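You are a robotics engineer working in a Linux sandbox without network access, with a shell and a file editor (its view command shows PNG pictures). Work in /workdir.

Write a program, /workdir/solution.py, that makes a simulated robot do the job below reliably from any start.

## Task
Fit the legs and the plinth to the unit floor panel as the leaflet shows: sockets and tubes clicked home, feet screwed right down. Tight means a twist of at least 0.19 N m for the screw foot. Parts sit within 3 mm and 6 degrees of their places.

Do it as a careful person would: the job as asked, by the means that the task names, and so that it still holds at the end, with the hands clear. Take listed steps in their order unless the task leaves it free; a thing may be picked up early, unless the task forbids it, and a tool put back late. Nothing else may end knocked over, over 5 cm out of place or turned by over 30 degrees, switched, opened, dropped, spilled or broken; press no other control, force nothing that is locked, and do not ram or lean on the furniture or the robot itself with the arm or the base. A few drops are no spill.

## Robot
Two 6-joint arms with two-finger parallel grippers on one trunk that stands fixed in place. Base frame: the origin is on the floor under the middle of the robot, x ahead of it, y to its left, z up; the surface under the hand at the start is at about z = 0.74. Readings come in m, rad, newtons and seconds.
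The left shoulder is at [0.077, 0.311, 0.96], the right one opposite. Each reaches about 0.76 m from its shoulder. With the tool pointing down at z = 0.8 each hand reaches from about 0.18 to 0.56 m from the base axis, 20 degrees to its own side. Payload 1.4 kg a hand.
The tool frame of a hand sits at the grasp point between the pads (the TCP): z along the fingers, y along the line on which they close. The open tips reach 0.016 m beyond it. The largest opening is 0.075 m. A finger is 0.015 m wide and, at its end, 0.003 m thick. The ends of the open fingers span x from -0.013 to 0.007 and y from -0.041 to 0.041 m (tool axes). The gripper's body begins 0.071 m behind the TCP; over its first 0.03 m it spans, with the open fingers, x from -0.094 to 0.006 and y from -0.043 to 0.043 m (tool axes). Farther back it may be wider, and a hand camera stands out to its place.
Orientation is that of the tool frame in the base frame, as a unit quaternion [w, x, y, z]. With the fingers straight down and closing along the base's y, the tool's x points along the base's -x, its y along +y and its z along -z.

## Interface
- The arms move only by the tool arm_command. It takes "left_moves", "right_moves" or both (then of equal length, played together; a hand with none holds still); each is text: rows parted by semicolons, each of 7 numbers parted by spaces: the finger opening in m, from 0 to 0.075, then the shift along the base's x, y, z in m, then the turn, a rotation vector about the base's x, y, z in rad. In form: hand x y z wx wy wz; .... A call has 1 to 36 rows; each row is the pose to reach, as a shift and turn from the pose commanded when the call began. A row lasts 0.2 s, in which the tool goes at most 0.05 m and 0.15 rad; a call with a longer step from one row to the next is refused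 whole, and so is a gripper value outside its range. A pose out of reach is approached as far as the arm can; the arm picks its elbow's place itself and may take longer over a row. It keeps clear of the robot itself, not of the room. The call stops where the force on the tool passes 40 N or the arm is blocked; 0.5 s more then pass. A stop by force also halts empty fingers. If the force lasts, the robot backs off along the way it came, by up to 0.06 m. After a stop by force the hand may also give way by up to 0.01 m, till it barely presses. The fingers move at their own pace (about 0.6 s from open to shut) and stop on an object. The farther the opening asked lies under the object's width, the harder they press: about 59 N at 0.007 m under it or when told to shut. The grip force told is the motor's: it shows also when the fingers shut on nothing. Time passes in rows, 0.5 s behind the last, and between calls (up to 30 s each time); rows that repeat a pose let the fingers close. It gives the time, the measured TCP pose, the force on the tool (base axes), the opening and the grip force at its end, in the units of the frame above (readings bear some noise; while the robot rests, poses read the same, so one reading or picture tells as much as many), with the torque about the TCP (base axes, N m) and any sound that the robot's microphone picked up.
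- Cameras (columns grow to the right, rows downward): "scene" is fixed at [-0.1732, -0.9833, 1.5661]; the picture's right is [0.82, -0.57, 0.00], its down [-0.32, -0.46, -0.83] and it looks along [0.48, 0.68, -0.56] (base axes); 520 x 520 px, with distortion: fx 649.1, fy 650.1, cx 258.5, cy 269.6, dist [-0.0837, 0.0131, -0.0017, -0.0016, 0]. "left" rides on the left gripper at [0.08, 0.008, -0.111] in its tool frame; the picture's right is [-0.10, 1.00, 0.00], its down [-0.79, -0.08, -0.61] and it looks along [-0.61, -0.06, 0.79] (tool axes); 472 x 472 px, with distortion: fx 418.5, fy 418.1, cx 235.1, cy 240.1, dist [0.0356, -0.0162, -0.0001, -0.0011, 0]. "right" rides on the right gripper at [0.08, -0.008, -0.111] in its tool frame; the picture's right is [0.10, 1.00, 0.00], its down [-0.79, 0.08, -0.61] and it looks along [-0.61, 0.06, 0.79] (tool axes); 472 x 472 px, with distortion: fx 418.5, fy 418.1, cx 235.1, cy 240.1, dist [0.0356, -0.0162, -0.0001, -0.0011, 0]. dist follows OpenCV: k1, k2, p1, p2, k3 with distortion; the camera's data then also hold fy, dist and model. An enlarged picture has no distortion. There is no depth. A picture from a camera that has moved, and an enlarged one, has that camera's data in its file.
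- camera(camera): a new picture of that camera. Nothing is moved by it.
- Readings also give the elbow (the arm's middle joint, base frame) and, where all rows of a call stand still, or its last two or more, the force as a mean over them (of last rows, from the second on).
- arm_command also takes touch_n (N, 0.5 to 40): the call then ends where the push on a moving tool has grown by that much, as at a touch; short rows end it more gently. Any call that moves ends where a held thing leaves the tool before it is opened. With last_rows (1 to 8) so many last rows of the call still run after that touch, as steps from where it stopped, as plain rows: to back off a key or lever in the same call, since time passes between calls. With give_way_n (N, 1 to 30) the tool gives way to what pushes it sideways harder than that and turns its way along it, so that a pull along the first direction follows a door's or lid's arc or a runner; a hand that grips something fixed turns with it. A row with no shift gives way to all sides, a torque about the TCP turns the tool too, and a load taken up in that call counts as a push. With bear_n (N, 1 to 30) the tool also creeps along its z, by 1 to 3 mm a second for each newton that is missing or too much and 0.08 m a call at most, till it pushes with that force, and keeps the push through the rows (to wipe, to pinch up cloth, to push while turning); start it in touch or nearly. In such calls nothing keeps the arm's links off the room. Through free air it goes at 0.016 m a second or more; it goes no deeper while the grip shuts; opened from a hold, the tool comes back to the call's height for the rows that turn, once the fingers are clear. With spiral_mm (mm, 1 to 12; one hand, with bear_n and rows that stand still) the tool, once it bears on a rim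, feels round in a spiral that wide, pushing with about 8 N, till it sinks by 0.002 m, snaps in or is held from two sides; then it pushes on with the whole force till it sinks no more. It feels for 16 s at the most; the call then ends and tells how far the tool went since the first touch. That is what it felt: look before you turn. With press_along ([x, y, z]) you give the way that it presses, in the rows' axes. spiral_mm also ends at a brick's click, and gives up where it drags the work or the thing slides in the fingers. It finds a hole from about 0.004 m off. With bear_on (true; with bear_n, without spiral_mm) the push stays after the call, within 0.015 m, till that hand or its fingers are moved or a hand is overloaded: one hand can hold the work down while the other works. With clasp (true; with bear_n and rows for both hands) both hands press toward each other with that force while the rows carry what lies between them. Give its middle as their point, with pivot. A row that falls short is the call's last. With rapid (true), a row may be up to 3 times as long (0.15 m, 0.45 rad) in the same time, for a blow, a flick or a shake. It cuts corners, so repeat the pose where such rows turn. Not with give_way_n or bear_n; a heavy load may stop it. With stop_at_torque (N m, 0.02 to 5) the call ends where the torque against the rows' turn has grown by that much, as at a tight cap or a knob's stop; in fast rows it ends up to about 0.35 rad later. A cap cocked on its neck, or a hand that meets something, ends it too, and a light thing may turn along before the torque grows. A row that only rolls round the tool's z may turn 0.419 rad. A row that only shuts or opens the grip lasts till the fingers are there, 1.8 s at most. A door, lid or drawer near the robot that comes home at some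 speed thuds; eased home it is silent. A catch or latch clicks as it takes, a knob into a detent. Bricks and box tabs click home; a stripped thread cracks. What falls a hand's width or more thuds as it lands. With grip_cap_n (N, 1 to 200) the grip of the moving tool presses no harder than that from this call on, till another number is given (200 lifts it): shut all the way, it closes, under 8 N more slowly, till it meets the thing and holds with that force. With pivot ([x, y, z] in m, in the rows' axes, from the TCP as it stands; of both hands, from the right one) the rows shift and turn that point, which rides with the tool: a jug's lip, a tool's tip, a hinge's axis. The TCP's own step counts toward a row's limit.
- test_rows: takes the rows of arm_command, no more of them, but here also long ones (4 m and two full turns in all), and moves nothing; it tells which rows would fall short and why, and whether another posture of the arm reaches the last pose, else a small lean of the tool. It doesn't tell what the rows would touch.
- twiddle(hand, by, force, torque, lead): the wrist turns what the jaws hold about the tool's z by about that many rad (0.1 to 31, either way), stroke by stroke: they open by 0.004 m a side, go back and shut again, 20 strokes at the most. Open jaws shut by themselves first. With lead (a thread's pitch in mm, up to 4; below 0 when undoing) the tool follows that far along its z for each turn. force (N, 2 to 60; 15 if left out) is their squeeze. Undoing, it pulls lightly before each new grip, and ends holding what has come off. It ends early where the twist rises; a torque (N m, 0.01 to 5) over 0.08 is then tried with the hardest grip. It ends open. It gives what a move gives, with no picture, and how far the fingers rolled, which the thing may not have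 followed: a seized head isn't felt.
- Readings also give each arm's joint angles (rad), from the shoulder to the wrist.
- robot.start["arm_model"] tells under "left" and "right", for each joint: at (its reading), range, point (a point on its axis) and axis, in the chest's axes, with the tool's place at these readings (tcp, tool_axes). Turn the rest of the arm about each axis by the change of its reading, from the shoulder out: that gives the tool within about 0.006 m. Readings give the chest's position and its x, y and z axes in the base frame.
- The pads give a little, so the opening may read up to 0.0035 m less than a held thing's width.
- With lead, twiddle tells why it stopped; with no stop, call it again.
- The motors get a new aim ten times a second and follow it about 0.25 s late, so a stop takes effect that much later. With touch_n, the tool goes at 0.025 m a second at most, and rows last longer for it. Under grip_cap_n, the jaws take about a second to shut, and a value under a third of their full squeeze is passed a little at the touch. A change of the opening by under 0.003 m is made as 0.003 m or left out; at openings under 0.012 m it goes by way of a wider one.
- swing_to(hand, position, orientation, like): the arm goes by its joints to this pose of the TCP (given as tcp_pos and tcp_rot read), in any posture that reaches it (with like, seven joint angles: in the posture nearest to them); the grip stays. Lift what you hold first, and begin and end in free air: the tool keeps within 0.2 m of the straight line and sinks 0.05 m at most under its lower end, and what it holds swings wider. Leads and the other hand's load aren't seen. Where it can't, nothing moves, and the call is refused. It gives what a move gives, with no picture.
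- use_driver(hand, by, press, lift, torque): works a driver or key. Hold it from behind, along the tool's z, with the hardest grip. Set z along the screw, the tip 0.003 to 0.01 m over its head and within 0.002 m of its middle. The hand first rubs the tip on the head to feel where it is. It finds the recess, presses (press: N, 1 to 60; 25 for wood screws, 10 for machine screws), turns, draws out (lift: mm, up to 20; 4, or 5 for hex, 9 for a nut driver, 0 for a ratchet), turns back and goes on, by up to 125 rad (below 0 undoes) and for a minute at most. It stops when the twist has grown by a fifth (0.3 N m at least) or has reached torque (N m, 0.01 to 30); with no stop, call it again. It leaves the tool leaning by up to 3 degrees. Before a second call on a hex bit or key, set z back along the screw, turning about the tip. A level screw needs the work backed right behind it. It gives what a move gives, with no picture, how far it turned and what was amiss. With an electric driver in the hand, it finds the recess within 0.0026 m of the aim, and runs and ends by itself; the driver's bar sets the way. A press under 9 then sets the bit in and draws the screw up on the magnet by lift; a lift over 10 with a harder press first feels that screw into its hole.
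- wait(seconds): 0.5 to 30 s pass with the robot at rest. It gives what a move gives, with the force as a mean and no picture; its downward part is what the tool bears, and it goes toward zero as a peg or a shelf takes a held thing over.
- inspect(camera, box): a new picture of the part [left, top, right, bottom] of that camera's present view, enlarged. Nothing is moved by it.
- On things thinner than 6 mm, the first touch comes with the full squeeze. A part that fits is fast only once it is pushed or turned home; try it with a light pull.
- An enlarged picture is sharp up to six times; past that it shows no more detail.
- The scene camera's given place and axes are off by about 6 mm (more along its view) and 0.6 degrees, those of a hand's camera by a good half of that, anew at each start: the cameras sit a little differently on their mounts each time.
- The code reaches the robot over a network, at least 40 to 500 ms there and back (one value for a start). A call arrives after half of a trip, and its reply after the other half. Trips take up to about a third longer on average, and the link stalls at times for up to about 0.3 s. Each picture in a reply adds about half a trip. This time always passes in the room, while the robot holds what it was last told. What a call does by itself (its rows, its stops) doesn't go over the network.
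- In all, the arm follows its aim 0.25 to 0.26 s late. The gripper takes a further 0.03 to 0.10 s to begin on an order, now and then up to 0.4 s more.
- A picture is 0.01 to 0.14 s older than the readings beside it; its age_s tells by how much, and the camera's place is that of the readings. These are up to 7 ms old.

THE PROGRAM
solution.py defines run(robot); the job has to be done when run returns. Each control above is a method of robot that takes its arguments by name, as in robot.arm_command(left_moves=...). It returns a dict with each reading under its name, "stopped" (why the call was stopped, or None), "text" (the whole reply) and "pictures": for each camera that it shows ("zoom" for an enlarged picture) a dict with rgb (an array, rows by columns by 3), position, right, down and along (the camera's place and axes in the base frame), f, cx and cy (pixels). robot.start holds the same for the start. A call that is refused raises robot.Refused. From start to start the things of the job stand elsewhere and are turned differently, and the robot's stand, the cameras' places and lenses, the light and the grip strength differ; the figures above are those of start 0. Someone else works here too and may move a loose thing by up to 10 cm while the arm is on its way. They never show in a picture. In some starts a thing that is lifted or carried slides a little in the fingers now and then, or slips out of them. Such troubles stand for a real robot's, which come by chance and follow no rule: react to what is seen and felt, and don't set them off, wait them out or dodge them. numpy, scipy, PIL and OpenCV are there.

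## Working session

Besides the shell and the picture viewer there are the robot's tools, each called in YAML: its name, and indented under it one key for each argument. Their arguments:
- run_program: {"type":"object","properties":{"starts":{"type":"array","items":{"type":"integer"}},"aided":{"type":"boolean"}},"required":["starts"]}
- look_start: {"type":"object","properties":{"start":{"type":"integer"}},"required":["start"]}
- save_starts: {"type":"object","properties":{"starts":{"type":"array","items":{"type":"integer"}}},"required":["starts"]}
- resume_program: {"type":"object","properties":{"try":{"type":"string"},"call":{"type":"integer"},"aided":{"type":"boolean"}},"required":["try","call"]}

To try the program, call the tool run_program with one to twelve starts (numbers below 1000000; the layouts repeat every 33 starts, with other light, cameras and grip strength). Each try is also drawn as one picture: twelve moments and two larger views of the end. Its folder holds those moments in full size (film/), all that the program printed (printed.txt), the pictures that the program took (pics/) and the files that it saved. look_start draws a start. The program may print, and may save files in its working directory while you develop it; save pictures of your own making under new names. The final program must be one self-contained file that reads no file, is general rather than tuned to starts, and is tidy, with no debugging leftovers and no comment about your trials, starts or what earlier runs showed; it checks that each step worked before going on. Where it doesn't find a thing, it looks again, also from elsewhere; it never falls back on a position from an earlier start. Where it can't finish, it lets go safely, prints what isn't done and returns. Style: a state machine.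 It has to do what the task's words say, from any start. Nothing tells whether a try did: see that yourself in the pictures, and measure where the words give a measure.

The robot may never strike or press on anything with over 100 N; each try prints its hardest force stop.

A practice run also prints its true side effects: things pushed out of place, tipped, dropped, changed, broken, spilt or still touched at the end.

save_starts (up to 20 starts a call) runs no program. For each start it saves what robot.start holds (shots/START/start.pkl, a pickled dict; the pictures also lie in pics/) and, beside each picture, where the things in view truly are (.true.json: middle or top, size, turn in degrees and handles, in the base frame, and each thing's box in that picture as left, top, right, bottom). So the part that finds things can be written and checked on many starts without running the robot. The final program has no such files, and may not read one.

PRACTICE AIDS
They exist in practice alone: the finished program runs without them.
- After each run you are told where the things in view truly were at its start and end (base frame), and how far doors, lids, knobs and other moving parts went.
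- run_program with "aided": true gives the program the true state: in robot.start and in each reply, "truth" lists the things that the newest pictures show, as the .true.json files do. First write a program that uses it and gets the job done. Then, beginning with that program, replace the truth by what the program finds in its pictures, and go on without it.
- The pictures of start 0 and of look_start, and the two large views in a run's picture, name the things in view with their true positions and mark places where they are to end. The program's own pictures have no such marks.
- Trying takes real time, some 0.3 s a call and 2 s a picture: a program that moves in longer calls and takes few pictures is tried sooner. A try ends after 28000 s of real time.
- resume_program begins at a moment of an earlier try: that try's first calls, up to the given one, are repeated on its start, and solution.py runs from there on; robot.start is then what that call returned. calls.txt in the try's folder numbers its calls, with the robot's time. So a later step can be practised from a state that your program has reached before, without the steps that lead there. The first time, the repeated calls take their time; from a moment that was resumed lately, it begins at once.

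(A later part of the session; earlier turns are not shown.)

```bash
cd /workdir; cat src/00_head* src/10_geometry* src/20_arm* src/30_things*
```

```text
"""Fits the legs and the plinth to the unit floor panel, in the order of the leaflet."""
import itertools

import cv2
import numpy as np
from scipy.optimize import least_squares
from scipy.spatial.transform import Rotation

cv2.setNumThreads(1)
DEG = np.pi / 180
UP = np.array([0.0, 0.0, 1.0])
TABLE = 0.74
CHANCE = np.random.default_rng(0)


class Setback(Exception):
    """A step did not work; where: the place at which things are no longer as they were believed to be."""

    def __init__(self, why, where=None):
        super().__init__(why)
        self.where = where
# ---------------------------------------------------------------- poses (4 x 4, singly or stacked)

def shift(x=0.0, y=0.0, z=0.0):
    pose = np.tile(np.eye(4), np.broadcast(x, y, z).shape + (1, 1))
    pose[..., 0, 3], pose[..., 1, 3], pose[..., 2, 3] = x, y, z
    return pose


def spin(axis, angle):
    i, j = {"x": (1, 2), "y": (2, 0), "z": (0, 1)}[axis]
    pose = np.tile(np.eye(4), np.shape(angle) + (1, 1))
    pose[..., i, i] = pose[..., j, j] = np.cos(angle)
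    pose[..., j, i] = np.sin(angle)
    pose[..., i, j] = -np.sin(angle)
    return pose


def inverse(pose):
    return np.linalg.inv(pose)


def place(pose, points):
    return points @ np.swapaxes(pose[..., :3, :3], -1, -2) + pose[..., None, :3, 3]


def origin(pose):
    return pose[..., :3, 3]


def axis_of(pose, axis):
    return pose[..., :3, "xyz".index(axis)]


def heading(pose):
    return np.arctan2(pose[..., 1, 0], pose[..., 0, 0])


def lean_of(pose):
    return np.arccos(np.clip(pose[..., 2, 2], -1, 1))


def moved(pose, by):
    pose = pose.copy()
    pose[..., :3, 3] += by
    return pose


def twisted(pose, twist, pivot):
    """The pose turned about the pivot by twist[3:] and shifted by twist[:3]."""
    turn = Rotation.from_rotvec(twist[3:]).as_matrix()
    change = shift(*(pivot + twist[:3] - turn @ pivot))
    change[:3, :3] = turn
    return change @ pose


def between(start, end):
    """Shift and rotation vector that lead from one pose to another."""
    turn = end[..., :3, :3] @ np.swapaxes(start[..., :3, :3], -1, -2)
    return np.concatenate([origin(end) - origin(start), Rotation.from_matrix(turn).as_rotvec()], -1)


def glide(start, end, step=0.01):
    """Poses along the straight way from start to end, without the start."""
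    twist = between(start, end)
    count = int(max(norm(twist[:3]), 0.25 * norm(twist[3:])) / step) + 1
    return np.array([twisted(start, twist * k / count, origin(start)) for k in range(1, count + 1)])


def norm(vectors):
    return np.linalg.norm(vectors, axis=-1)


def wrapped(angle):
    return (angle + np.pi) % (2 * np.pi) - np.pi


def grid(*values):
    return [v.ravel() for v in np.meshgrid(*values, indexing="ij")]


def pointing(yaw, tilt):
    """Tool axes with the fingers down, tilted away from the hand camera, then turned by yaw."""
    return spin("z", yaw) @ spin("y", np.pi - np.asarray(tilt))
# ---------------------------------------------------------------- the arms

UPPER_ARM = 0.264
FOREARM = np.array([0.245, 0.06])
WRIST = 0.074
HAND = shift(0.1663, 0, -0.044) @ spin("y", np.pi / 2)
LOWEST = np.array([-2.0, -1.0, -1.5, -1.536, -1.536, -2.059])
HIGHEST = np.array([2.0, 2.0, 1.45, 1.536, 1.536, 2.059])
STIFFNESS = np.array([80.0, 80.0, 80.0, 10.0, 10.0, 10.0])
OPEN = 0.075


class Arm:
    """Kinematics of one arm, and the gap between its readings, its commands and where it truly is.

    The links lie off the readings by an offset, by sag under their weight and by play in the gears.
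    The readings trail the commands by up to a dead band; lag says how much of it (-1 to 1) is taken up, and more
    than that is a push on something. push is the force and torque that the tool is to put on what it touches.
    """

    GEAR_PLAY = np.array([0.14, 0.09, 0.03, 0.0, 0.07, 0.02]) * DEG
    LOAD_FRICTION = np.array([0, 0.11, 0.06, 0, 0, 0])

    def __init__(self, name, start):
        self.name = name
        self.side = 1 if name == "left" else -1
        self.base = np.array([0.06, 0.3 * self.side, 0.96])
        self.offset = np.zeros(6)
        self.flex = np.array([0.05, 0.05, 0.05, 1.0, 0.7, 0.7]) * DEG
        self.friction = np.array([0.38, 0.75, 0.85, 0.9, 0.72, 0.78]) * DEG
        self.lag = np.zeros(6)
        self.opening = OPEN
        self.load, self.held_width = None, 0.0
        self.push = None
        self.note(start)
        self.given_mount = inverse(self.forward(self.read)) @ camera_pose(start["pictures"][name])
        self.mount = self.given_mount

    def note(self, reply):
        q = reply[self.name + "_joint angles"]
        self.read = np.array([-self.side * q[0], q[1], q[3] - np.pi / 2, q[4],
                              self.side * (q[5] - np.pi / 2), -self.side * q[6]])
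        self.force = np.array(reply[self.name + "_force"])
        self.torque = np.array(reply[self.name + "_ft_torque"])
        self.width = reply[self.name + "_gripper_width"]

    def links(self, joints):
        """The frames behind each joint, and the tool's."""
        q = np.moveaxis(joints, -1, 0)
        steps = [shift(*self.base) @ spin("z", q[0]), shift(0.02) @ spin("y", q[1]),
                 shift(z=UPPER_ARM) @ spin("y", q[2]), shift(FOREARM[0], 0, FOREARM[1]) @ spin("y", q[3]),
                 shift(WRIST) @ spin("z", q[4]), spin("x", q[5]), HAND]
        return list(itertools.accumulate(steps, np.matmul))

    def forward(self, joints):
        return self.links(joints)[-1]

    def solve(self, tool):
        """Joint angles for tool poses, and how far (rad) they keep from all limits; below 0: out of reach."""
        wrist = tool @ inverse(HAND)
        x, y, z = np.moveaxis(origin(wrist) - self.base, -1, 0)
        swing = np.arctan2(y, x)
        m = spin("z", -swing) @ wrist
        pitch = np.arctan2(-m[..., 2, 0], m[..., 0, 0])
        pitch = np.where(pitch < -2, pitch + 2 * np.pi, pitch)
        out, rise = np.hypot(x, y) - 0.02 - WRIST * np.cos(pitch), z + WRIST * np.sin(pitch)
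        span, fore = np.hypot(out, rise), norm(FOREARM)
        at_shoulder = np.arccos(np.clip((UPPER_ARM ** 2 + span ** 2 - fore ** 2) / (2 * UPPER_ARM * span), -1, 1))
        at_wrist = np.arccos(np.clip((fore ** 2 + span ** 2 - UPPER_ARM ** 2) / (2 * fore * span), -1, 1))
        shoulder = np.pi / 2 - np.arctan2(rise, out) - at_shoulder
        slope = np.arctan2(FOREARM[1], FOREARM[0]) - np.arctan2(rise, out) + at_wrist
        joints = np.stack([swing, shoulder, slope - shoulder, pitch - slope, np.arcsin(np.clip(m[..., 1, 0], -1, 1)),
                           np.arctan2(-m[..., 1, 2], m[..., 1, 1])], -1)
        read = joints - self.offset
        room = np.minimum(read - LOWEST, HIGHEST - read).min(-1)
        room = np.minimum(room, 1.4 - np.abs(joints[..., 4]))
        return joints, np.minimum(room, 8 * (UPPER_ARM + fore - span))

    def gravity(self, joints):
        links = self.links(joints)
        weights = [(origin(links[2]), 1.15), (origin(links[3]), 0.75), (origin(links[4]), 0.55),
                   (origin(links[5]) + 0.06 * axis_of(links[5], "x"), 0.7)]
        moments = [sum(np.sum(axis_of(links[j], axis) * np.cross(at - origin(links[j]), -9.81 * mass * UP), -1)
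                       for at, mass in weights[min(max(j - 1, 0), 3):]) for j, axis in enumerate("zyyyzx")]
        return np.stack(moments, -1)

    def moments(self, joints, push):
        """The joint torques that make the tool push with a force and a torque."""
        links = self.links(joints)
        return np.stack([np.sum(axis_of(link, axis) * (np.cross(origin(links[-1]) - origin(link), push[:3]) + push[3:]), -1)
                         for link, axis in zip(links, "zyyyzx")], -1)

    def bias(self, joints):
        return self.offset + self.flex * self.gravity(joints)

    def band(self, joints):
        return self.friction * (1 + self.LOAD_FRICTION * np.abs(self.gravity(joints)))

    def slack(self, lag):
        return -self.GEAR_PLAY * np.clip(lag, -1, 1)

    def true(self, read, lag):
        strain = self.flex * STIFFNESS * self.band(read) * (lag - np.clip(lag, -1.3, 1.3))
        return read + self.bias(read + self.offset) + self.slack(lag) - strain

    @property
    def joints(self):
        return self.true(self.read, self.lag)

    @property
    def tool(self):
        return self.forward(self.joints)

    @property
    def aim(self):
        """The command that stands."""
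        return self.read + self.lag * self.band(self.read)

    @property
    def span(self):
        """How far the fingers will be apart."""
        return self.width if self.load else self.opening

    def aims(self, path):
        """Commands that take the links along a path of true joint angles, and the lag at each."""
        joints = np.vstack([self.joints, path])
        wanted = joints - self.bias(joints)
        lags = [np.clip(self.lag, -1.3, 1.3)]
        for step in np.diff(wanted, axis=0):
            lags.append(np.clip(lags[-1] + step / (0.08 * DEG), np.minimum(lags[-1], -1), np.maximum(lags[-1], 1)))
        lags = np.array(lags)
        aims = wanted - self.slack(lags) + lags * self.band(wanted)
        if self.push is not None:
            aims += (1 / STIFFNESS + self.flex) * self.moments(joints, self.push)
        aims[0] = self.aim
        return aims, lags

    def observe(self, reply, aim, lag):
        """Takes the readings after a command, and learns the dead bands from joints that turned round."""
        before, lag_before = self.read, self.lag
        self.note(reply)
        if aim is None:
            self.lag = np.zeros(6)
            return
        went, seen = self.read - before, (aim - self.read) / self.band(self.read)
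        if self.push is not None:
            self.lag = seen
            return
        dragged = (np.abs(went) > 0.3 * DEG) & (np.abs(lag) > 0.95)
        turned = dragged & (np.abs(went) > DEG) & (lag * lag_before < -0.7)
        far = min(1.0, 0.3 + np.abs(went).max() / (15 * DEG))
        self.friction = self.friction * (1 + (0.2 - 0.12 * far) * turned * np.clip((np.abs(seen) - 1) / 2, -0.3, 0.3))
        self.lag = np.clip(seen + far * dragged * (np.sign(lag) - seen), -1.3, 1.3)


def drive(robot, paths, hold=2, **options):
    """Sends arms along paths of true joint angles (of equal length) and returns the last reply."""
    plans = {arm: np.hstack(arm.aims(np.atleast_2d(path))) for arm, path in paths.items()}
    needs = []
    for arm, plan in plans.items():
        tools = arm.forward(plan[:, :6])
        steps = between(tools[:-1], tools[1:])
        needs += [norm(steps[:, :3]) / 0.045, norm(steps[:, 3:]) / 0.135]
    counts = np.max(needs, 0).astype(int) + 1
    ticks = np.concatenate([[0]] + [k + np.arange(1, n + 1) / n for k, n in enumerate(counts)] + [[len(counts)] * hold])
    plans = {arm: np.array([np.interp(ticks, np.arange(len(plan)), column) for column in plan.T]).T
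             for arm, plan in plans.items()}
    for first in range(0, len(ticks) - 1, 36):
        last = min(first + 36, len(ticks) - 1)
        moves = {}
        for arm, plan in plans.items():
            tools = arm.forward(plan[first:last + 1, :6])
            moves[arm.name + "_moves"] = as_rows(arm.opening, between(tools[0], tools[1:]))
        reply = robot.arm_command(**moves, **options)
        unknown = reply["stopped"] or "out of reach" in reply["text"] or "bear_n" in options
        for arm, plan in plans.items():
            arm.observe(reply, None if unknown else plan[last, :6], plan[last, 6:])
        if reply["stopped"]:
            break
    return reply


def as_rows(opening, twists):
    return "; ".join(" ".join(f"{value:.5f}" for value in (opening, *twist)) for twist in twists)


def camera_pose(picture):
    pose = shift(*picture["position"])
    pose[:3, :3] = Rotation.from_matrix(np.c_[picture["right"], picture["down"], picture["along"]]).as_matrix()
    return pose
# ---------------------------------------------------------------- the things, as sets of convex pieces

class Piece:
    """A box in the frame of its thing, given in mm."""

    def __init__(self, xs, ys, zs):
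        bounds = np.array([xs, ys, zs]) / 1000
        self.centre, self.half = bounds.mean(1), np.abs(bounds[:, 1] - bounds[:, 0]) / 2
        self.corners = self.skin = self.centre + self.half * list(itertools.product((-1, 1), repeat=3))

    def beyond(self, offset):
        return offset - self.half

    def distance(self, points):
        beyond = self.beyond(np.abs(points - self.centre))
        return norm(np.maximum(beyond, 0)) + np.minimum(beyond.max(-1), 0)


class Drum(Piece):
    """An upright cylinder; foot and crown say how far in and how far along its two rims are cut back."""

    def __init__(self, radius, low, high, x=0, y=0, foot=(0.6, 0.6), crown=(0.6, 0.6)):
        super().__init__((x - radius, x + radius), (y - radius, y + radius), (low, high))
        around = np.c_[np.cos(np.arange(40) * np.pi / 20), np.sin(np.arange(40) * np.pi / 20)]
        rings = [(radius - foot[0], low), (radius, low + foot[1]), (radius, high - crown[1]), (radius - crown[0], high)]
        self.corners = np.vstack([np.c_[r * around + (x, y), np.full(40, z)] for r, z in rings]) / 1000
        self.skin = self.corners[40:120:5]

    def beyond(self, offset):
        return np.stack([norm(offset[..., :2]) - self.half[0], offset[..., 2] - self.half[2]], -1)


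class Kind:
    """A sort of thing. looks: the parts of it whose outlines show in pictures; rests: the tilts at which it lies still."""

    def __init__(self, name, tone, pieces, rests=(0,), looks=None):
        self.name, self.tone, self.pieces, self.rests, self.looks = name, tone, pieces, rests, looks or [self]
        self.corners = np.vstack([piece.corners for piece in pieces])
        self.middle = (self.corners.min(0) + self.corners.max(0)) / 2
        self.radius = norm(self.corners - self.middle).max()
        self.skin = np.vstack([piece.skin for piece in pieces])

    def resting(self, x, y, floor, yaw=0.0, tilt=0.0):
        """The pose on a floor, with the middle over x, y."""
        pose = spin("z", yaw) @ spin("y", tilt) @ shift(*-self.middle)
        return moved(pose, (x, y, floor - place(pose, self.corners)[:, 2].min()))


class Thing:
    def __init__(self, kind, pose):
        self.kind, self.pose = kind, pose
        self.seat, self.home, self.turned, self.vote = None, False, 0.0, 0.0

    @property
    def middle(self):
        return place(self.pose, self.kind.middle[None])[0]


# Panel: origin in the middle of its top, y to the plinth side. Socket: origin under the flange. Tube: origin at the
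# closed end. Foot: origin at the end of the thread. Clip: origin under the ring, y to the eye. Plinth: origin in the
# middle of its face's lower edge, pins toward -y.
HOLES = np.array([(-0.105, 0.048, 0), (0.105, 0.048, 0), (-0.105, -0.075, 0), (0.105, -0.075, 0)])
HOLE_RADIUS = 0.0075
PANEL = Kind("panel", "wood", [Piece((-150, 150), (-115, 115), (-18, 0))])
HOLDER = Kind("holder", "wood", [Piece((-80, 80), (-80, 80), (-22, 0))])
SOCKET = Kind("socket", "black", [Drum(7, -12, 0), Drum(28, 0, 3.2, foot=(0, 0), crown=(0, 0)),
                                  Drum(21.1, 3, 24, crown=(1, 1))], (0, 30, 109, 180))
TUBE = Kind("tube", "black", [Drum(16, 0, 100)], (0, 90))
FOOT = Kind("foot", "black", [Drum(11.9, 0, 16, foot=(1.8, 1.8)), Drum(16, 16, 27),
                              Drum(27.2, 26.5, 40, foot=(0.2, 0.2), crown=(7, 1.6))], (0, 59, 90, 180))
CLIP = Kind("clip", "grey", [Drum(20.8, 0, 16, foot=(0.2, 0.2), crown=(0.2, 0.2)), Piece((-5, 5), (19, 31), (0, 16)),
                             Drum(7.75, 0, 16, y=37, foot=(0.2, 0.2), crown=(0.2, 0.2))])
BRACKETS = Kind("brackets", "pale", [piece for x in (-105, 105) for piece in (
    Piece((x - 11, x + 11), (-1.5, 0), (38, 64)), Piece((x - 4.8, x + 4.8), (-14.3, 0), (41.5, 51)),
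    Drum(3, 26.3, 42, x, -9.5, foot=(1.2, 1.5)))])
BOARD = Kind("board", "navy", [Piece((-150, 150), (0, 16), (0, 120))])
PLINTH = Kind("plinth", "navy", BOARD.pieces + BRACKETS.pieces, looks=[BOARD, BRACKETS])
# How high over the panel each part sits when it is home, and how far it has then gone in.
SEATS = {SOCKET: (0.0, 0.012), TUBE: (0.0048, 0.0192), CLIP: (0.024, 0.0808), FOOT: (0.0888, 0.016)}
THREAD_LENGTH, THREAD_PITCH = 0.009, 0.003
PLINTH_SEAT = shift(y=0.0945)
PLATFORM = Kind("platform", None, [Piece((-110, 165), (-425, 425), (700, 835)), Drum(35, 830, 1600, x=-70),
                                   Drum(55, 830, 1000, 60, -300), Drum(55, 830, 1000, 60, 300)])
UNSEEN = Kind("unseen things", None, [Piece((150, 1100), (-800, 800), (700, 885)), Piece((640, 1100), (-800, 800), (700, 1100))])
UNSEEN_WALL = Kind("unseen wall", None, [Piece((-400, 1100), (590, 800), (700, 1600))])
ROOM = Kind("walls and leaflet", None, [Piece((-900, 700), (745, 900), (0, 900)), Piece((520, 700), (-900, 900), (0, 900)),
                                        Piece((295, 520), (-230, 230), (0, 80)), Piece((335, 520), (-230, 230), (0, 330))])
```

```bash
cd /workdir; cat src/40_vision* src/45_finding*
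```

```text
# ---------------------------------------------------------------- pictures

FINGER = np.array([(0.005, 0.0, 0.0165), (-0.011, 0.0, 0.0165), (0.005, 0.004, 0.0165), (-0.011, 0.004, 0.0165),
                   (0.008, 0.0, -0.071), (-0.066, 0.0, -0.071), (0.008, 0.028, -0.071), (-0.066, 0.028, -0.071)])
PALM = Piece((-94, 10), (-70, 70), (-101, -62)).corners


class View:
    """An undistorted picture with its camera's true pose; for a hand camera also what the hand hides."""

    def __init__(self, picture, arm=None, cast=0.3):
        self.rgb = cv2.GaussianBlur(np.ascontiguousarray(picture["rgb"][..., :3]), (0, 0), 0.7)
        self.focal, self.centre = picture["f"], np.array([picture["cx"], picture["cy"]])
        self.size = np.array(self.rgb.shape[1::-1])
        self.white = np.percentile(self.rgb[::4, ::4, :2].mean(-1), 90)
        self.pose, self.arm, self.cast = camera_pose(picture), arm, cast
        if arm:
            self.read = arm.solve(self.pose @ inverse(arm.given_mount))[0]
            self.lag, self.width = arm.lag.copy(), arm.width
            self.aim()

    def aim(self):
        self.tool = self.arm.forward(self.arm.true(self.read, self.lag))
        self.pose = self.tool @ self.arm.mount

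    def project(self, points):
        seen = (points - origin(self.pose)) @ self.pose[:3, :3]
        return self.centre + self.focal * seen[..., :2] / np.maximum(seen[..., 2:], 0.01)

    def ground(self, pixels, height):
        rays = np.c_[(pixels - self.centre) / self.focal, np.ones(len(pixels))] @ self.pose[:3, :3].T
        return origin(self.pose) + rays * (height - self.pose[2, 3]) / np.minimum(rays[:, 2:], -0.01)

    def sample(self, pixels, image=None, outside=0):
        image, pixels = self.rgb if image is None else image, pixels.astype(np.float32)
        return cv2.remap(image, pixels[..., 0], pixels[..., 1], cv2.INTER_LINEAR, borderValue=outside)

    def tones(self, rgb):
        """Brightness (the table has about 1) and warmth (the table has about 0, wood 0.45) of colours."""
        rgb = rgb.astype(np.float32)
        return (rgb[..., 0] + rgb[..., 1]) / (2 * self.white), np.log((rgb[..., 0] + 3) / (rgb[..., 2] + 3)) - self.cast

    def evidence(self, rgb, tone):
        """From 1 for colours of that tone to -1 for others."""
        light, warmth = self.tones(rgb)
        if tone == "navy":
            return np.clip(6 * (-0.55 - warmth), -1, 1)
        if tone == "black":
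            return np.clip(np.minimum(8 * (0.47 - light), 10 * np.minimum(0.2 - warmth, warmth + 0.6)), -1, 1)
        table = np.median(np.append(warmth[(light > 0.6) & (np.abs(warmth) < 0.2)], 0))
        return np.clip(np.minimum(20 * np.minimum(table - 0.07 - warmth, warmth + 0.55), 10 * (light - 0.3)), -1, 1)

    def paint(self, mask, corners):
        hull = cv2.convexHull(np.clip(self.project(corners), -2e4, 2e4).astype(np.float32))
        cv2.fillConvexPoly(mask, np.round(hull * 16).astype(np.int32), 255, shift=4)

    def silhouette(self, things):
        mask = np.zeros(self.rgb.shape[:2], np.uint8)
        for thing in things:
            if (thing.middle - origin(self.pose)) @ axis_of(self.pose, "z") > 0.03:
                for piece in thing.kind.pieces:
                    self.paint(mask, place(thing.pose, piece.corners))
        return mask

    def hidden(self, things=(), margin=4):
        """Where the hand, or one of the things, covers the picture."""
        mask = self.silhouette(things)
        if self.arm:
            finger = FINGER + (0, self.width / 2, 0)
            for corners in (finger, finger * (1, -1, 1), PALM):
                self.paint(mask, place(self.tool, corners))
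        return cv2.dilate(mask, np.ones((2 * margin + 1,) * 2, np.uint8))

    def would_show(self, pose, points, things):
        """Which points a picture like this one would show from another camera pose, with the things in the way."""
        pixels = self.project(place(self.pose @ inverse(pose), points))
        free = self.sample(pixels[None], self.hidden(margin=12), 255)[0] == 0
        free &= np.all((pixels > 15) & (pixels < self.size - 15), 1)
        lines = points[free, None] + np.linspace(0.05, 0.6, 24)[:, None] * (origin(pose) - points[free, None])
        for thing in things:
            local = place(inverse(thing.pose), lines.reshape(-1, 3)).reshape(lines.shape)
            clear = np.min([piece.distance(local) for piece in thing.kind.pieces], 0).min(1) > 0.008
            free[free], lines = clear, lines[clear]
        return free

    def outline(self, kind, pose, spacing=4):
        """Points (thing's frame) on the silhouette, their outward normals in the picture, and the edges' tones."""
        if kind.tone == "wood":
            return self.board_outline(kind, pose)
        if len(kind.looks) > 1:
            return [np.concatenate(column) for column in zip(*[self.outline(part, pose) for part in kind.looks])]
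        points, normals = [], []
        for piece in kind.pieces:
            pixels = self.project(place(pose, piece.corners))
            ring = cv2.convexHull(pixels.astype(np.float32), clockwise=False, returnPoints=False)[:, 0]
            ring = np.append(ring, ring[0])
            sides = np.diff(pixels[ring], axis=0)
            run = np.append(0, np.cumsum(norm(sides)))
            marks = np.arange(spacing / 2, run[-1], max(spacing, run[-1] / 160))
            points.append(np.array([np.interp(marks, run, column) for column in piece.corners[ring].T]).T)
            sides = sides[np.searchsorted(run, marks) - 1]
            normals.append(sides[:, ::-1] * (1, -1) / norm(sides)[:, None])
        points, normals = np.vstack(points), np.vstack(normals)
        beside = self.project(place(pose, points)) + 2.5 * normals
        free = self.sample(beside[None], self.silhouette([Thing(kind, pose)]), 255)[0] == 0
        return points[free], normals[free], np.full(free.sum(), kind.tone)

    def board_outline(self, kind, pose):
        """The top edges of a wooden board, and the rims of the panel's holes."""
        half, eye = kind.pieces[0].half, place(inverse(pose), origin(self.pose)[None])[0]
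        points, along, outward, tones = [], [], [], []
        for axis, sign in itertools.product((0, 1), (1, -1)):
            out, run = sign * np.eye(3)[axis], np.eye(3)[1 - axis]
            beyond = eye @ out - half[axis]
            banded = kind is PANEL and out[1] > 0
            if banded or not 0 < beyond < 0.03:
                points += list(out * half + np.linspace(-0.96, 0.96, 40)[:, None] * run * half)
                along, outward = along + [run] * 40, outward + [out] * 40
                tones += ["crease" if banded or beyond > 0 else "wood"] * 40
        for hole, angle in itertools.product(HOLES if kind is PANEL else (), np.arange(20) * np.pi / 10):
            spoke = np.array([np.cos(angle), np.sin(angle), 0])
            points.append(hole + HOLE_RADIUS * spoke)
            along, outward, tones = along + [np.cross(UP, spoke)], outward + [-spoke], tones + ["hole"]
        points = np.array(points)
        pixels, ahead, outside = (self.project(place(pose, points + 1e-4 * np.array(step))) for step in (0, along, outward))
        normals = (ahead - pixels)[:, ::-1] * (1, -1)
        normals *= (np.sign(np.sum((outside - pixels) * normals, 1)) / (norm(normals) + 1e-12))[:, None]
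        return points, normals, np.array(tones)

    def edges(self, pixels, normals, tones, reach, hidden):
        """How far along each normal an edge of that tone lies, and whether there is one within reach."""
        pitch = max(0.5, reach / 20)
        steps = pitch * np.arange(-int(reach / pitch) - 7, int(reach / pitch) + 8)
        lines = pixels[:, None] + steps[:, None] * normals[:, None]
        light, warmth = self.tones(self.sample(lines))
        covered = self.sample(lines, hidden, 255) > 0
        tint = light * (1 - np.exp(-warmth))
        light_in, warm_in, light_out, warm_out = light[:, :-12], warmth[:, :-12], light[:, 12:], warmth[:, 12:]
        dark_in, navy_out = (light_in < 0.5) & (warm_in < 0.15), (warm_out < warm_in - 0.2) & (warm_out < -0.4)
        styles = [(["black"], -light / 0.04, dark_in & (light_out > 1.3 * light_in)),
                  (["black"], tint / 0.06, dark_in & (warm_in > -0.5) & navy_out),
                  (["wood"], tint / 0.04, (warm_in > 0.25) & (warm_out < warm_in - 0.15) & (light_out > 0.4)),
                  (["crease", "hole"] if reach <= 8 else ["crease"], light / 0.05, warm_in > 0.25),
                  (["grey"], -tint / 0.015, (warm_in < -0.07) & (warm_in > -0.55) & (warm_out > warm_in + 0.07)),
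                  (["grey", "pale"], light / 0.04, (warm_in < 0) & (warm_out < warm_in - 0.08) & (warm_out < -0.3)),
                  (["navy"], -light / 0.05, (warm_in < -0.2) & (warm_out > np.maximum(warm_in + 0.12, -0.35)))]
        score = np.zeros(light_in.shape)
        for names, signal, likely in styles:
            score = np.maximum(score, (signal[:, 4:-8] - signal[:, 8:-4]) * likely * np.isin(tones, names)[:, None])
        score[covered[:, :-12] | covered[:, 12:] | covered[:, 6:-6]] = 0
        steps, rows = steps[6:-6], np.arange(len(pixels))
        best = np.argmax(score * np.exp(-0.5 * (steps / reach) ** 2), 1).clip(1, len(steps) - 2)
        before, peak, after = score[rows, best - 1], score[rows, best], score[rows, best + 1]
        fine = np.clip(0.5 * (before - after) / np.minimum(before - 2 * peak + after, -1e-9), -1, 1)
        offsets = steps[best] + pitch * fine
        return offsets, (peak > 1) & (np.abs(offsets) < reach), ~covered[:, len(steps) // 2 + 6]


class Fit:
    """The pose at which a thing's outline lies on the edges in some views.

    spread: how far the start pose may be off, as shifts along and turns about the base's axes at the pivot.
    """

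    def __init__(self, views, kind, start, spread, reaches=(12, 6, 3, 2), others=(), pivot=None):
        pivot = Thing(kind, start).middle if pivot is None else pivot
        spread, twist = np.array(spread, float), np.zeros(6)
        masks = [view.hidden(others) for view in views]
        self.pose, self.matched, self.share, self.information = start, 0, 0.0, np.zeros((6, 6))
        for reach in reaches:
            slopes, misses, shown = [np.zeros((0, 6))], [np.zeros(0)], 0
            for view, mask in zip(views, masks):
                points, normals, tones = view.outline(kind, self.pose)
                if len(points):
                    points = place(self.pose, points)
                    offsets, found, visible = view.edges(view.project(points), normals, tones, reach, mask)
                    slopes.append(self.slopes(view, points, normals, pivot + twist[:3])[found])
                    misses.append(offsets[found])
                    shown += visible.sum()
            slopes, misses, step = np.vstack(slopes) * spread, np.concatenate(misses), np.zeros(6)
            scale = 0.3 + reach / 6
            for _ in range(4):
                weights = 0.25 / (scale ** 2 + (misses - slopes @ step) ** 2)
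                normal = slopes.T @ (slopes * weights[:, None])
                step = np.linalg.solve(normal + np.eye(6), slopes.T @ (weights * misses) - twist / (spread + 1e-12))
            self.pose = twisted(self.pose, step * spread, pivot + twist[:3])
            twist += step * spread
            self.matched = int(np.sum(np.abs(misses - slopes @ step) < 1.2))
            self.share, self.shown = self.matched / max(shown, 20), shown
            self.information = normal / (np.outer(spread, spread) + 1e-24)
            self.doubt = np.sqrt(np.diag(np.linalg.inv(normal + np.eye(6)))) * spread

    @staticmethod
    def slopes(view, points, normals, pivot):
        """How far the points move along their normals in the picture, for each part of a twist."""
        seen = (points - origin(view.pose)) @ view.pose[:3, :3]
        push = np.c_[normals, -np.sum(normals * seen[:, :2], 1) / seen[:, 2]] * view.focal / seen[:, 2:]
        push = push @ view.pose[:3, :3].T
        return np.c_[push, np.cross(points - pivot, push)]


def best_fit(view, kind, start, spread, others=(), pivot=None):
    """A Fit from close by, unless one from farther off explains clearly more of the picture."""
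    near = Fit([view], kind, start, spread, (8, 4, 2, 2), others, pivot)
    far = [Fit([view], kind, start, 2.5 * np.array(spread), reaches + (16, 10, 6, 3, 2), others, pivot)
           for reaches in ((24,), (48, 36, 24))]
    return max([near] + far, key=lambda fit: fit.matched + 10 * (fit is near))


class Map:
    """A raster at some height over the table, onto which views are laid as if all they show lay at that height."""

    def __init__(self, cell, height, middle=(0.53, 0.0), half=(0.38, 0.8)):
        self.cell, self.height = cell, height
        self.xs, self.ys = (middle[k] + cell * np.arange(-round(half[k] / cell), round(half[k] / cell) + 1) for k in (0, 1))
        self.points = np.stack(np.meshgrid(self.xs, self.ys, height, indexing="ij"), -1)[:, :, 0]

    def lay(self, view, things=()):
        """The colours, and what is in sight."""
        pixels = view.project(self.points)
        return view.sample(pixels), view.sample(pixels, view.hidden(things), 255) == 0

    def shadow(self, view, things):
        """What the things cover, seen from the view."""
        mask, eye = np.zeros(self.points.shape[:2], np.uint8), origin(view.pose)
        for thing in things:
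            for piece in thing.kind.pieces:
                rays = place(thing.pose, piece.corners) - eye
                cells = (eye + rays * (self.height - eye[2]) / np.minimum(rays[:, 2:], -0.01) - self.points[0, 0]) / self.cell
                hull = cv2.convexHull(np.ascontiguousarray(cells[:, 1::-1], np.float32))
                cv2.fillConvexPoly(mask, np.round(hull * 16).astype(np.int32), 1, shift=4)
        return mask

    def match(self, evidence, half, turns):
        """Score and pose of the rectangle that has most evidence inside and least around it."""
        count = int((norm(half) + 0.02) / self.cell)
        x, y = np.meshgrid(*[self.cell * np.arange(-count, count + 1)] * 2, indexing="ij")
        best = (-np.inf, None)
        for turn in turns:
            beyond = np.maximum(np.abs(x * np.cos(turn) + y * np.sin(turn)) - half[0],
                                np.abs(y * np.cos(turn) - x * np.sin(turn)) - half[1])
            inside, rim = beyond < 0, (beyond > 0) & (beyond < 0.015)
            stencil = (0.7 * inside / inside.sum() - 0.3 * rim / rim.sum()).astype(np.float32)
            scores = cv2.filter2D(evidence.astype(np.float32), -1, stencil, borderType=cv2.BORDER_CONSTANT)
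            i, j = np.unravel_index(np.argmax(scores), scores.shape)
            if scores[i, j] > best[0]:
                best = (scores[i, j], shift(self.xs[i], self.ys[j]) @ spin("z", turn))
        return best

    def wood(self, views, things=()):
        """From 1 where the views show wood to -1 where they show bare table."""
        total, count = 0.0, 0.01
        for view in views:
            rgb, seen = self.lay(view, things)
            light, warmth = view.tones(rgb)
            telling = seen & (light > 0.35) & (warmth > -0.12)
            total, count = total + telling * np.clip((warmth - 0.22) * 8, -1, 1), count + telling
        return total / count


def colour_cast(views):
    """How warm the bare table looks to the camera of these views."""
    table, tones = Map(0.008, TABLE, (0.5, 0), (0.16, 0.5)), []
    for view in views:
        rgb, seen = table.lay(view)
        light, warmth = view.tones(rgb)
        tones.append(warmth[seen & (light > 0.55)] + view.cast)
    tones = np.concatenate(tones)
    levels = np.arange(-0.3, 0.9, 0.01)
    near = [np.mean(np.abs(tones[:, None] - levels - above) < within, 0) for above, within in ((0, 0.04), (0.47, 0.12))]
    return float(levels[np.argmax(near[0] * (near[1] + 0.02))])
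# ---------------------------------------------------------------- finding the loose things

SEARCHES = {"navy": (0.007, (0.06,), [PLINTH]), "black": (0.0025, (0.018, 0.07), [SOCKET, TUBE, FOOT]),
            "grey": (0.002, (0.011,), [CLIP])}
CLIP_HOLE = Kind("hole", None, [Drum(15, 14, 16)])


def find_boards(views, area, panel):
    """The wooden holders beside the panel, as boxes."""
    table = Map(0.004, TABLE + 0.02, *area)
    beside = PANEL.pieces[0].distance(place(inverse(panel), table.points)) > 0.008
    wood = cv2.morphologyEx((beside & (table.wood(views) > 0.2)).astype(np.uint8), cv2.MORPH_OPEN, np.ones((3, 3)))
    boards = []
    for contour in cv2.findContours(wood, cv2.RETR_EXTERNAL, cv2.CHAIN_APPROX_SIMPLE)[0]:
        (column, row), (wide, long), angle = cv2.minAreaRect(contour)
        x, y = 500 * table.cell * (np.array([long, wide]) + 1)
        if x * y > 400 and max(x, y) < 120:
            pose = shift(table.xs[0] + row * table.cell, table.ys[0] + column * table.cell, TABLE + 0.022) @ spin("z", -angle * DEG)
            if min(x, y) > 55:
                boards.append(Thing(HOLDER, Fit(views, HOLDER, pose, [0.005, 0.005, 0, 0, 0, 0.03], (10, 6, 4, 3)).pose))
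            else:
                boards.append(Thing(Kind("stand", "wood", [Piece((-x, x), (-y, y), (-22, 11))]), pose))
    return boards


def in_front(things, view, point):
    """The things, other than boards, that may hide the point in the view or be taken for what stands there."""
    eye = origin(view.pose)
    return [thing for thing in things if thing.kind.tone in ("black", "grey") or thing.kind is PLATFORM
            or thing.kind is PLINTH and norm(thing.middle - eye) < norm(point - eye) + 0.05]


def spots_of(tone, views, area, things):
    """Points at which most views show that tone, the clearest first."""
    cell, heights, _ = SEARCHES[tone]
    spots = []
    for height in heights:
        table, total, count = Map(1.6 * cell, TABLE + height, *area), 0.0, 1.0
        for view in views:
            rgb, seen = table.lay(view, in_front(things, view, origin(view.pose)))
            weight = seen * np.minimum(0.45 / norm(table.points - origin(view.pose)), 1.3) ** 3
            total, count = total + weight * view.evidence(rgb, tone), count + weight
        votes = (total / count).astype(np.float32)
        votes = cv2.GaussianBlur(np.maximum(votes, 0), (0, 0), 3.5 if tone == "grey" else 2)
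        peaks = (votes == cv2.dilate(votes, np.ones((11, 11)))) & (votes > (0.08 if tone == "grey" else 0.3))
        spots += list(zip(votes[peaks], table.points[peaks]))
    return [point for _, point in sorted(spots, key=lambda spot: -spot[0])]


def best_views(views, points, things, count=5):
    """The nearest views that show most of the points, from different sides."""
    solid, middle = [thing for thing in things if thing.kind is PLINTH], points.mean(0)
    shares = [view.would_show(view.pose, points, solid).mean() for view in views]
    chosen, rays = [], []
    for share, view in sorted(zip(shares, views), key=lambda pair: norm(middle - origin(pair[1].pose)) - 0.5 * pair[0]):
        ray = (middle - origin(view.pose)) / norm(middle - origin(view.pose))
        if len(chosen) < count and share > 0.4 and all(ray @ other < np.cos(8 * DEG) for other in rays):
            chosen, rays = chosen + [view], rays + [ray]
    return chosen


def floors_at(point, things):
    """The heights of what a thing near the point may lie on: the table, or the top of a board."""
    floors, inside = [], False
    for board in (thing for thing in things if thing.kind.tone == "wood"):
        beyond = np.max(np.abs(place(inverse(board.pose), point[None])[0, :2]) - board.kind.pieces[0].half[:2])
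        floors, inside = floors + [board.pose[2, 3]] * int(beyond < 0.01), inside or beyond < -0.02
    return floors + [TABLE] * (not inside)


def guesses(kind, point, floors):
    """The ways in which a thing of that kind may lie at the point, each as a list of its turns."""
    for floor, tilt in itertools.product(floors, kind.rests):
        turns = {PLINTH: range(-140, -39, 5), CLIP: range(0, 360, 15)}.get(kind, [0])
        if tilt % 180:
            turns = range(0, 180, 12) if kind is TUBE else range(0, 360, 20)
        yield [Thing(kind, kind.resting(*point[:2], floor, turn * DEG, tilt * DEG)) for turn in turns]
        if floor > TABLE and not tilt and kind in (SOCKET, FOOT):
            yield [Thing(kind, kind.resting(*point[:2], floor - 2 * kind.pieces[0].half[2]))]


def freedom(thing, far=0.01):
    """How far a thing that lies still may be off its pose, for a Fit."""
    turns = thing.kind.tone != "black" or 0.2 < lean_of(thing.pose) < np.pi - 0.2
    return [far, far, 0.002, 0.015, 0.015, 0.12 * turns]


def agreement(thing, views, things):
    """The share of a thing's outline that lies on edges in the views, each of which may be a little off."""
    fits = [Fit([view], thing.kind, thing.pose, [0.004, 0.004, 0.002] + [0.01] * 3, (14, 8, 4, 3),
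                in_front(things, view, thing.middle)) for view in views]
    return sum(fit.matched for fit in fits) / max(sum(fit.shown for fit in fits), 80)


def identify(tone, point, views, things):
    """The thing of that tone at the point, and how well it agrees with the views."""
    cell, _, kinds = SEARCHES[tone]
    views = best_views(views, point + cell * np.array(list(itertools.product((-6, 6), (-14, 0, 14), (0,)))), things)
    patch, layers = Map(cell, point[2], point, (48 * cell,) * 2), []
    for view in views:
        rgb, seen = patch.lay(view, in_front(things, view, point))
        layers.append(np.pad(seen * view.evidence(rgb, tone), 14).astype(np.float32))
    leeway = np.ones((2 * round(0.005 / cell) + 1,) * 2)

    def matched(guess):
        scores = 0.0
        for view, layer in zip(views, layers):
            stencil = patch.shadow(view, [guess]).astype(np.float32)
            if guess.kind is CLIP:
                stencil *= 1 - patch.shadow(view, [Thing(CLIP_HOLE, guess.pose)])
            slant = (view.pose[2, 3] - point[2]) / norm(origin(view.pose) - point)
            own = slant * cv2.matchTemplate(layer, stencil, cv2.TM_CCORR)
            scores = scores + 0.2 * own + 0.8 * cv2.dilate(own, leeway)
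        by = (np.array(np.unravel_index(np.argmax(scores), scores.shape)) - 14) * cell
        return scores.max(), Thing(guess.kind, moved(guess.pose, (*by, 0)))

    ranked = []
    for kind in kinds * (len(views) > 1):
        for turns in guesses(kind, point, floors_at(point, things)):
            ranked += sorted(map(matched, turns), key=lambda entry: -entry[0])[:1 + (len(kinds) == 1)]
    ranked.sort(key=lambda entry: -entry[0])
    best = (0.0, None)
    for score, thing in ranked[:5]:
        if score > max(0.85 * ranked[0][0], 30):
            near = [other for other in things if other.kind.tone == "black" and norm(other.middle - point) < 0.2]
            reaches = (40, 30, 20, 14, 10, 6) if thing.kind is PLINTH else (10, 6)
            thing.pose = Fit(views, thing.kind, thing.pose, freedom(thing, 4 * cell), reaches, near).pose
            best = max(best, (agreement(thing, views, things) * score / ranked[0][0], thing), key=lambda b: b[0])
    return best


def overlaps(thing, things):
    points = place(thing.pose, np.array([piece.centre for piece in thing.kind.pieces]))
    return any(piece.distance(place(inverse(other.pose), points)).min() < 0.006
               for other in things if other.kind.tone in ("black", "grey", "navy") for piece in other.kind.pieces)


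def find_things(views, area, known, wanted):
    """The things in an area (middle and half size) beside the known ones; wanted: at most so many of each kind."""
    found = []
    for tone, (_, _, kinds) in SEARCHES.items():
        def lacking(kind):
            return wanted.get(kind, 0) > sum(thing.kind is kind for thing in found)

        for least in (0.75, 0.6, 0.3 if tone == "navy" else 0.42):
            for point in spots_of(tone, views, area, known + found)[:24] if any(map(lacking, kinds)) else ():
                if any(map(lacking, kinds)) and not overlaps(Thing(CLIP_HOLE, shift(*point - 0.015 * UP)), known + found):
                    quality, thing = identify(tone, point, views, known + found)
                    if quality > least and lacking(thing.kind) and not overlaps(thing, known + found):
                        found.append(thing)
    return found


def tell_ends(tube, views, things):
    """Votes on which end of the tube is the open one, dark inside. Returns whether its pose had to be reversed."""
    inside = 0.004 * np.column_stack(grid(range(-2, 3), range(-2, 3), [0]))
    for view, (sign, length) in itertools.product(views, ((1, 0.1), (-1, 0.0))):
        end = origin(tube.pose @ shift(z=length))
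        ray = origin(view.pose) - end
        facing = sign * ray @ axis_of(tube.pose, "z") / norm(ray)
        if facing > 0.3 and view.would_show(view.pose, end[None], things)[0]:
            fit = Fit([view], TUBE, tube.pose, [0.004, 0.004, 0.002, 0.02, 0.02, 0.02], (14, 8, 4, 2))
            light = view.tones(view.sample(view.project(place(fit.pose @ shift(z=length), inside))[None]))[0]
            darkness = np.clip((0.13 - np.percentile(light, 30)) / 0.04, -0.5, 1)
            tube.vote += sign * darkness * facing / norm(ray) * (fit.share > 0.5)
    say("  ends", tube.middle.round(2), round(tube.vote, 1))  # dev
    reversed_ = tube.vote < 0
    if reversed_:
        tube.pose, tube.vote = tube.pose @ shift(z=0.1) @ spin("x", np.pi), -tube.vote
    return reversed_
```

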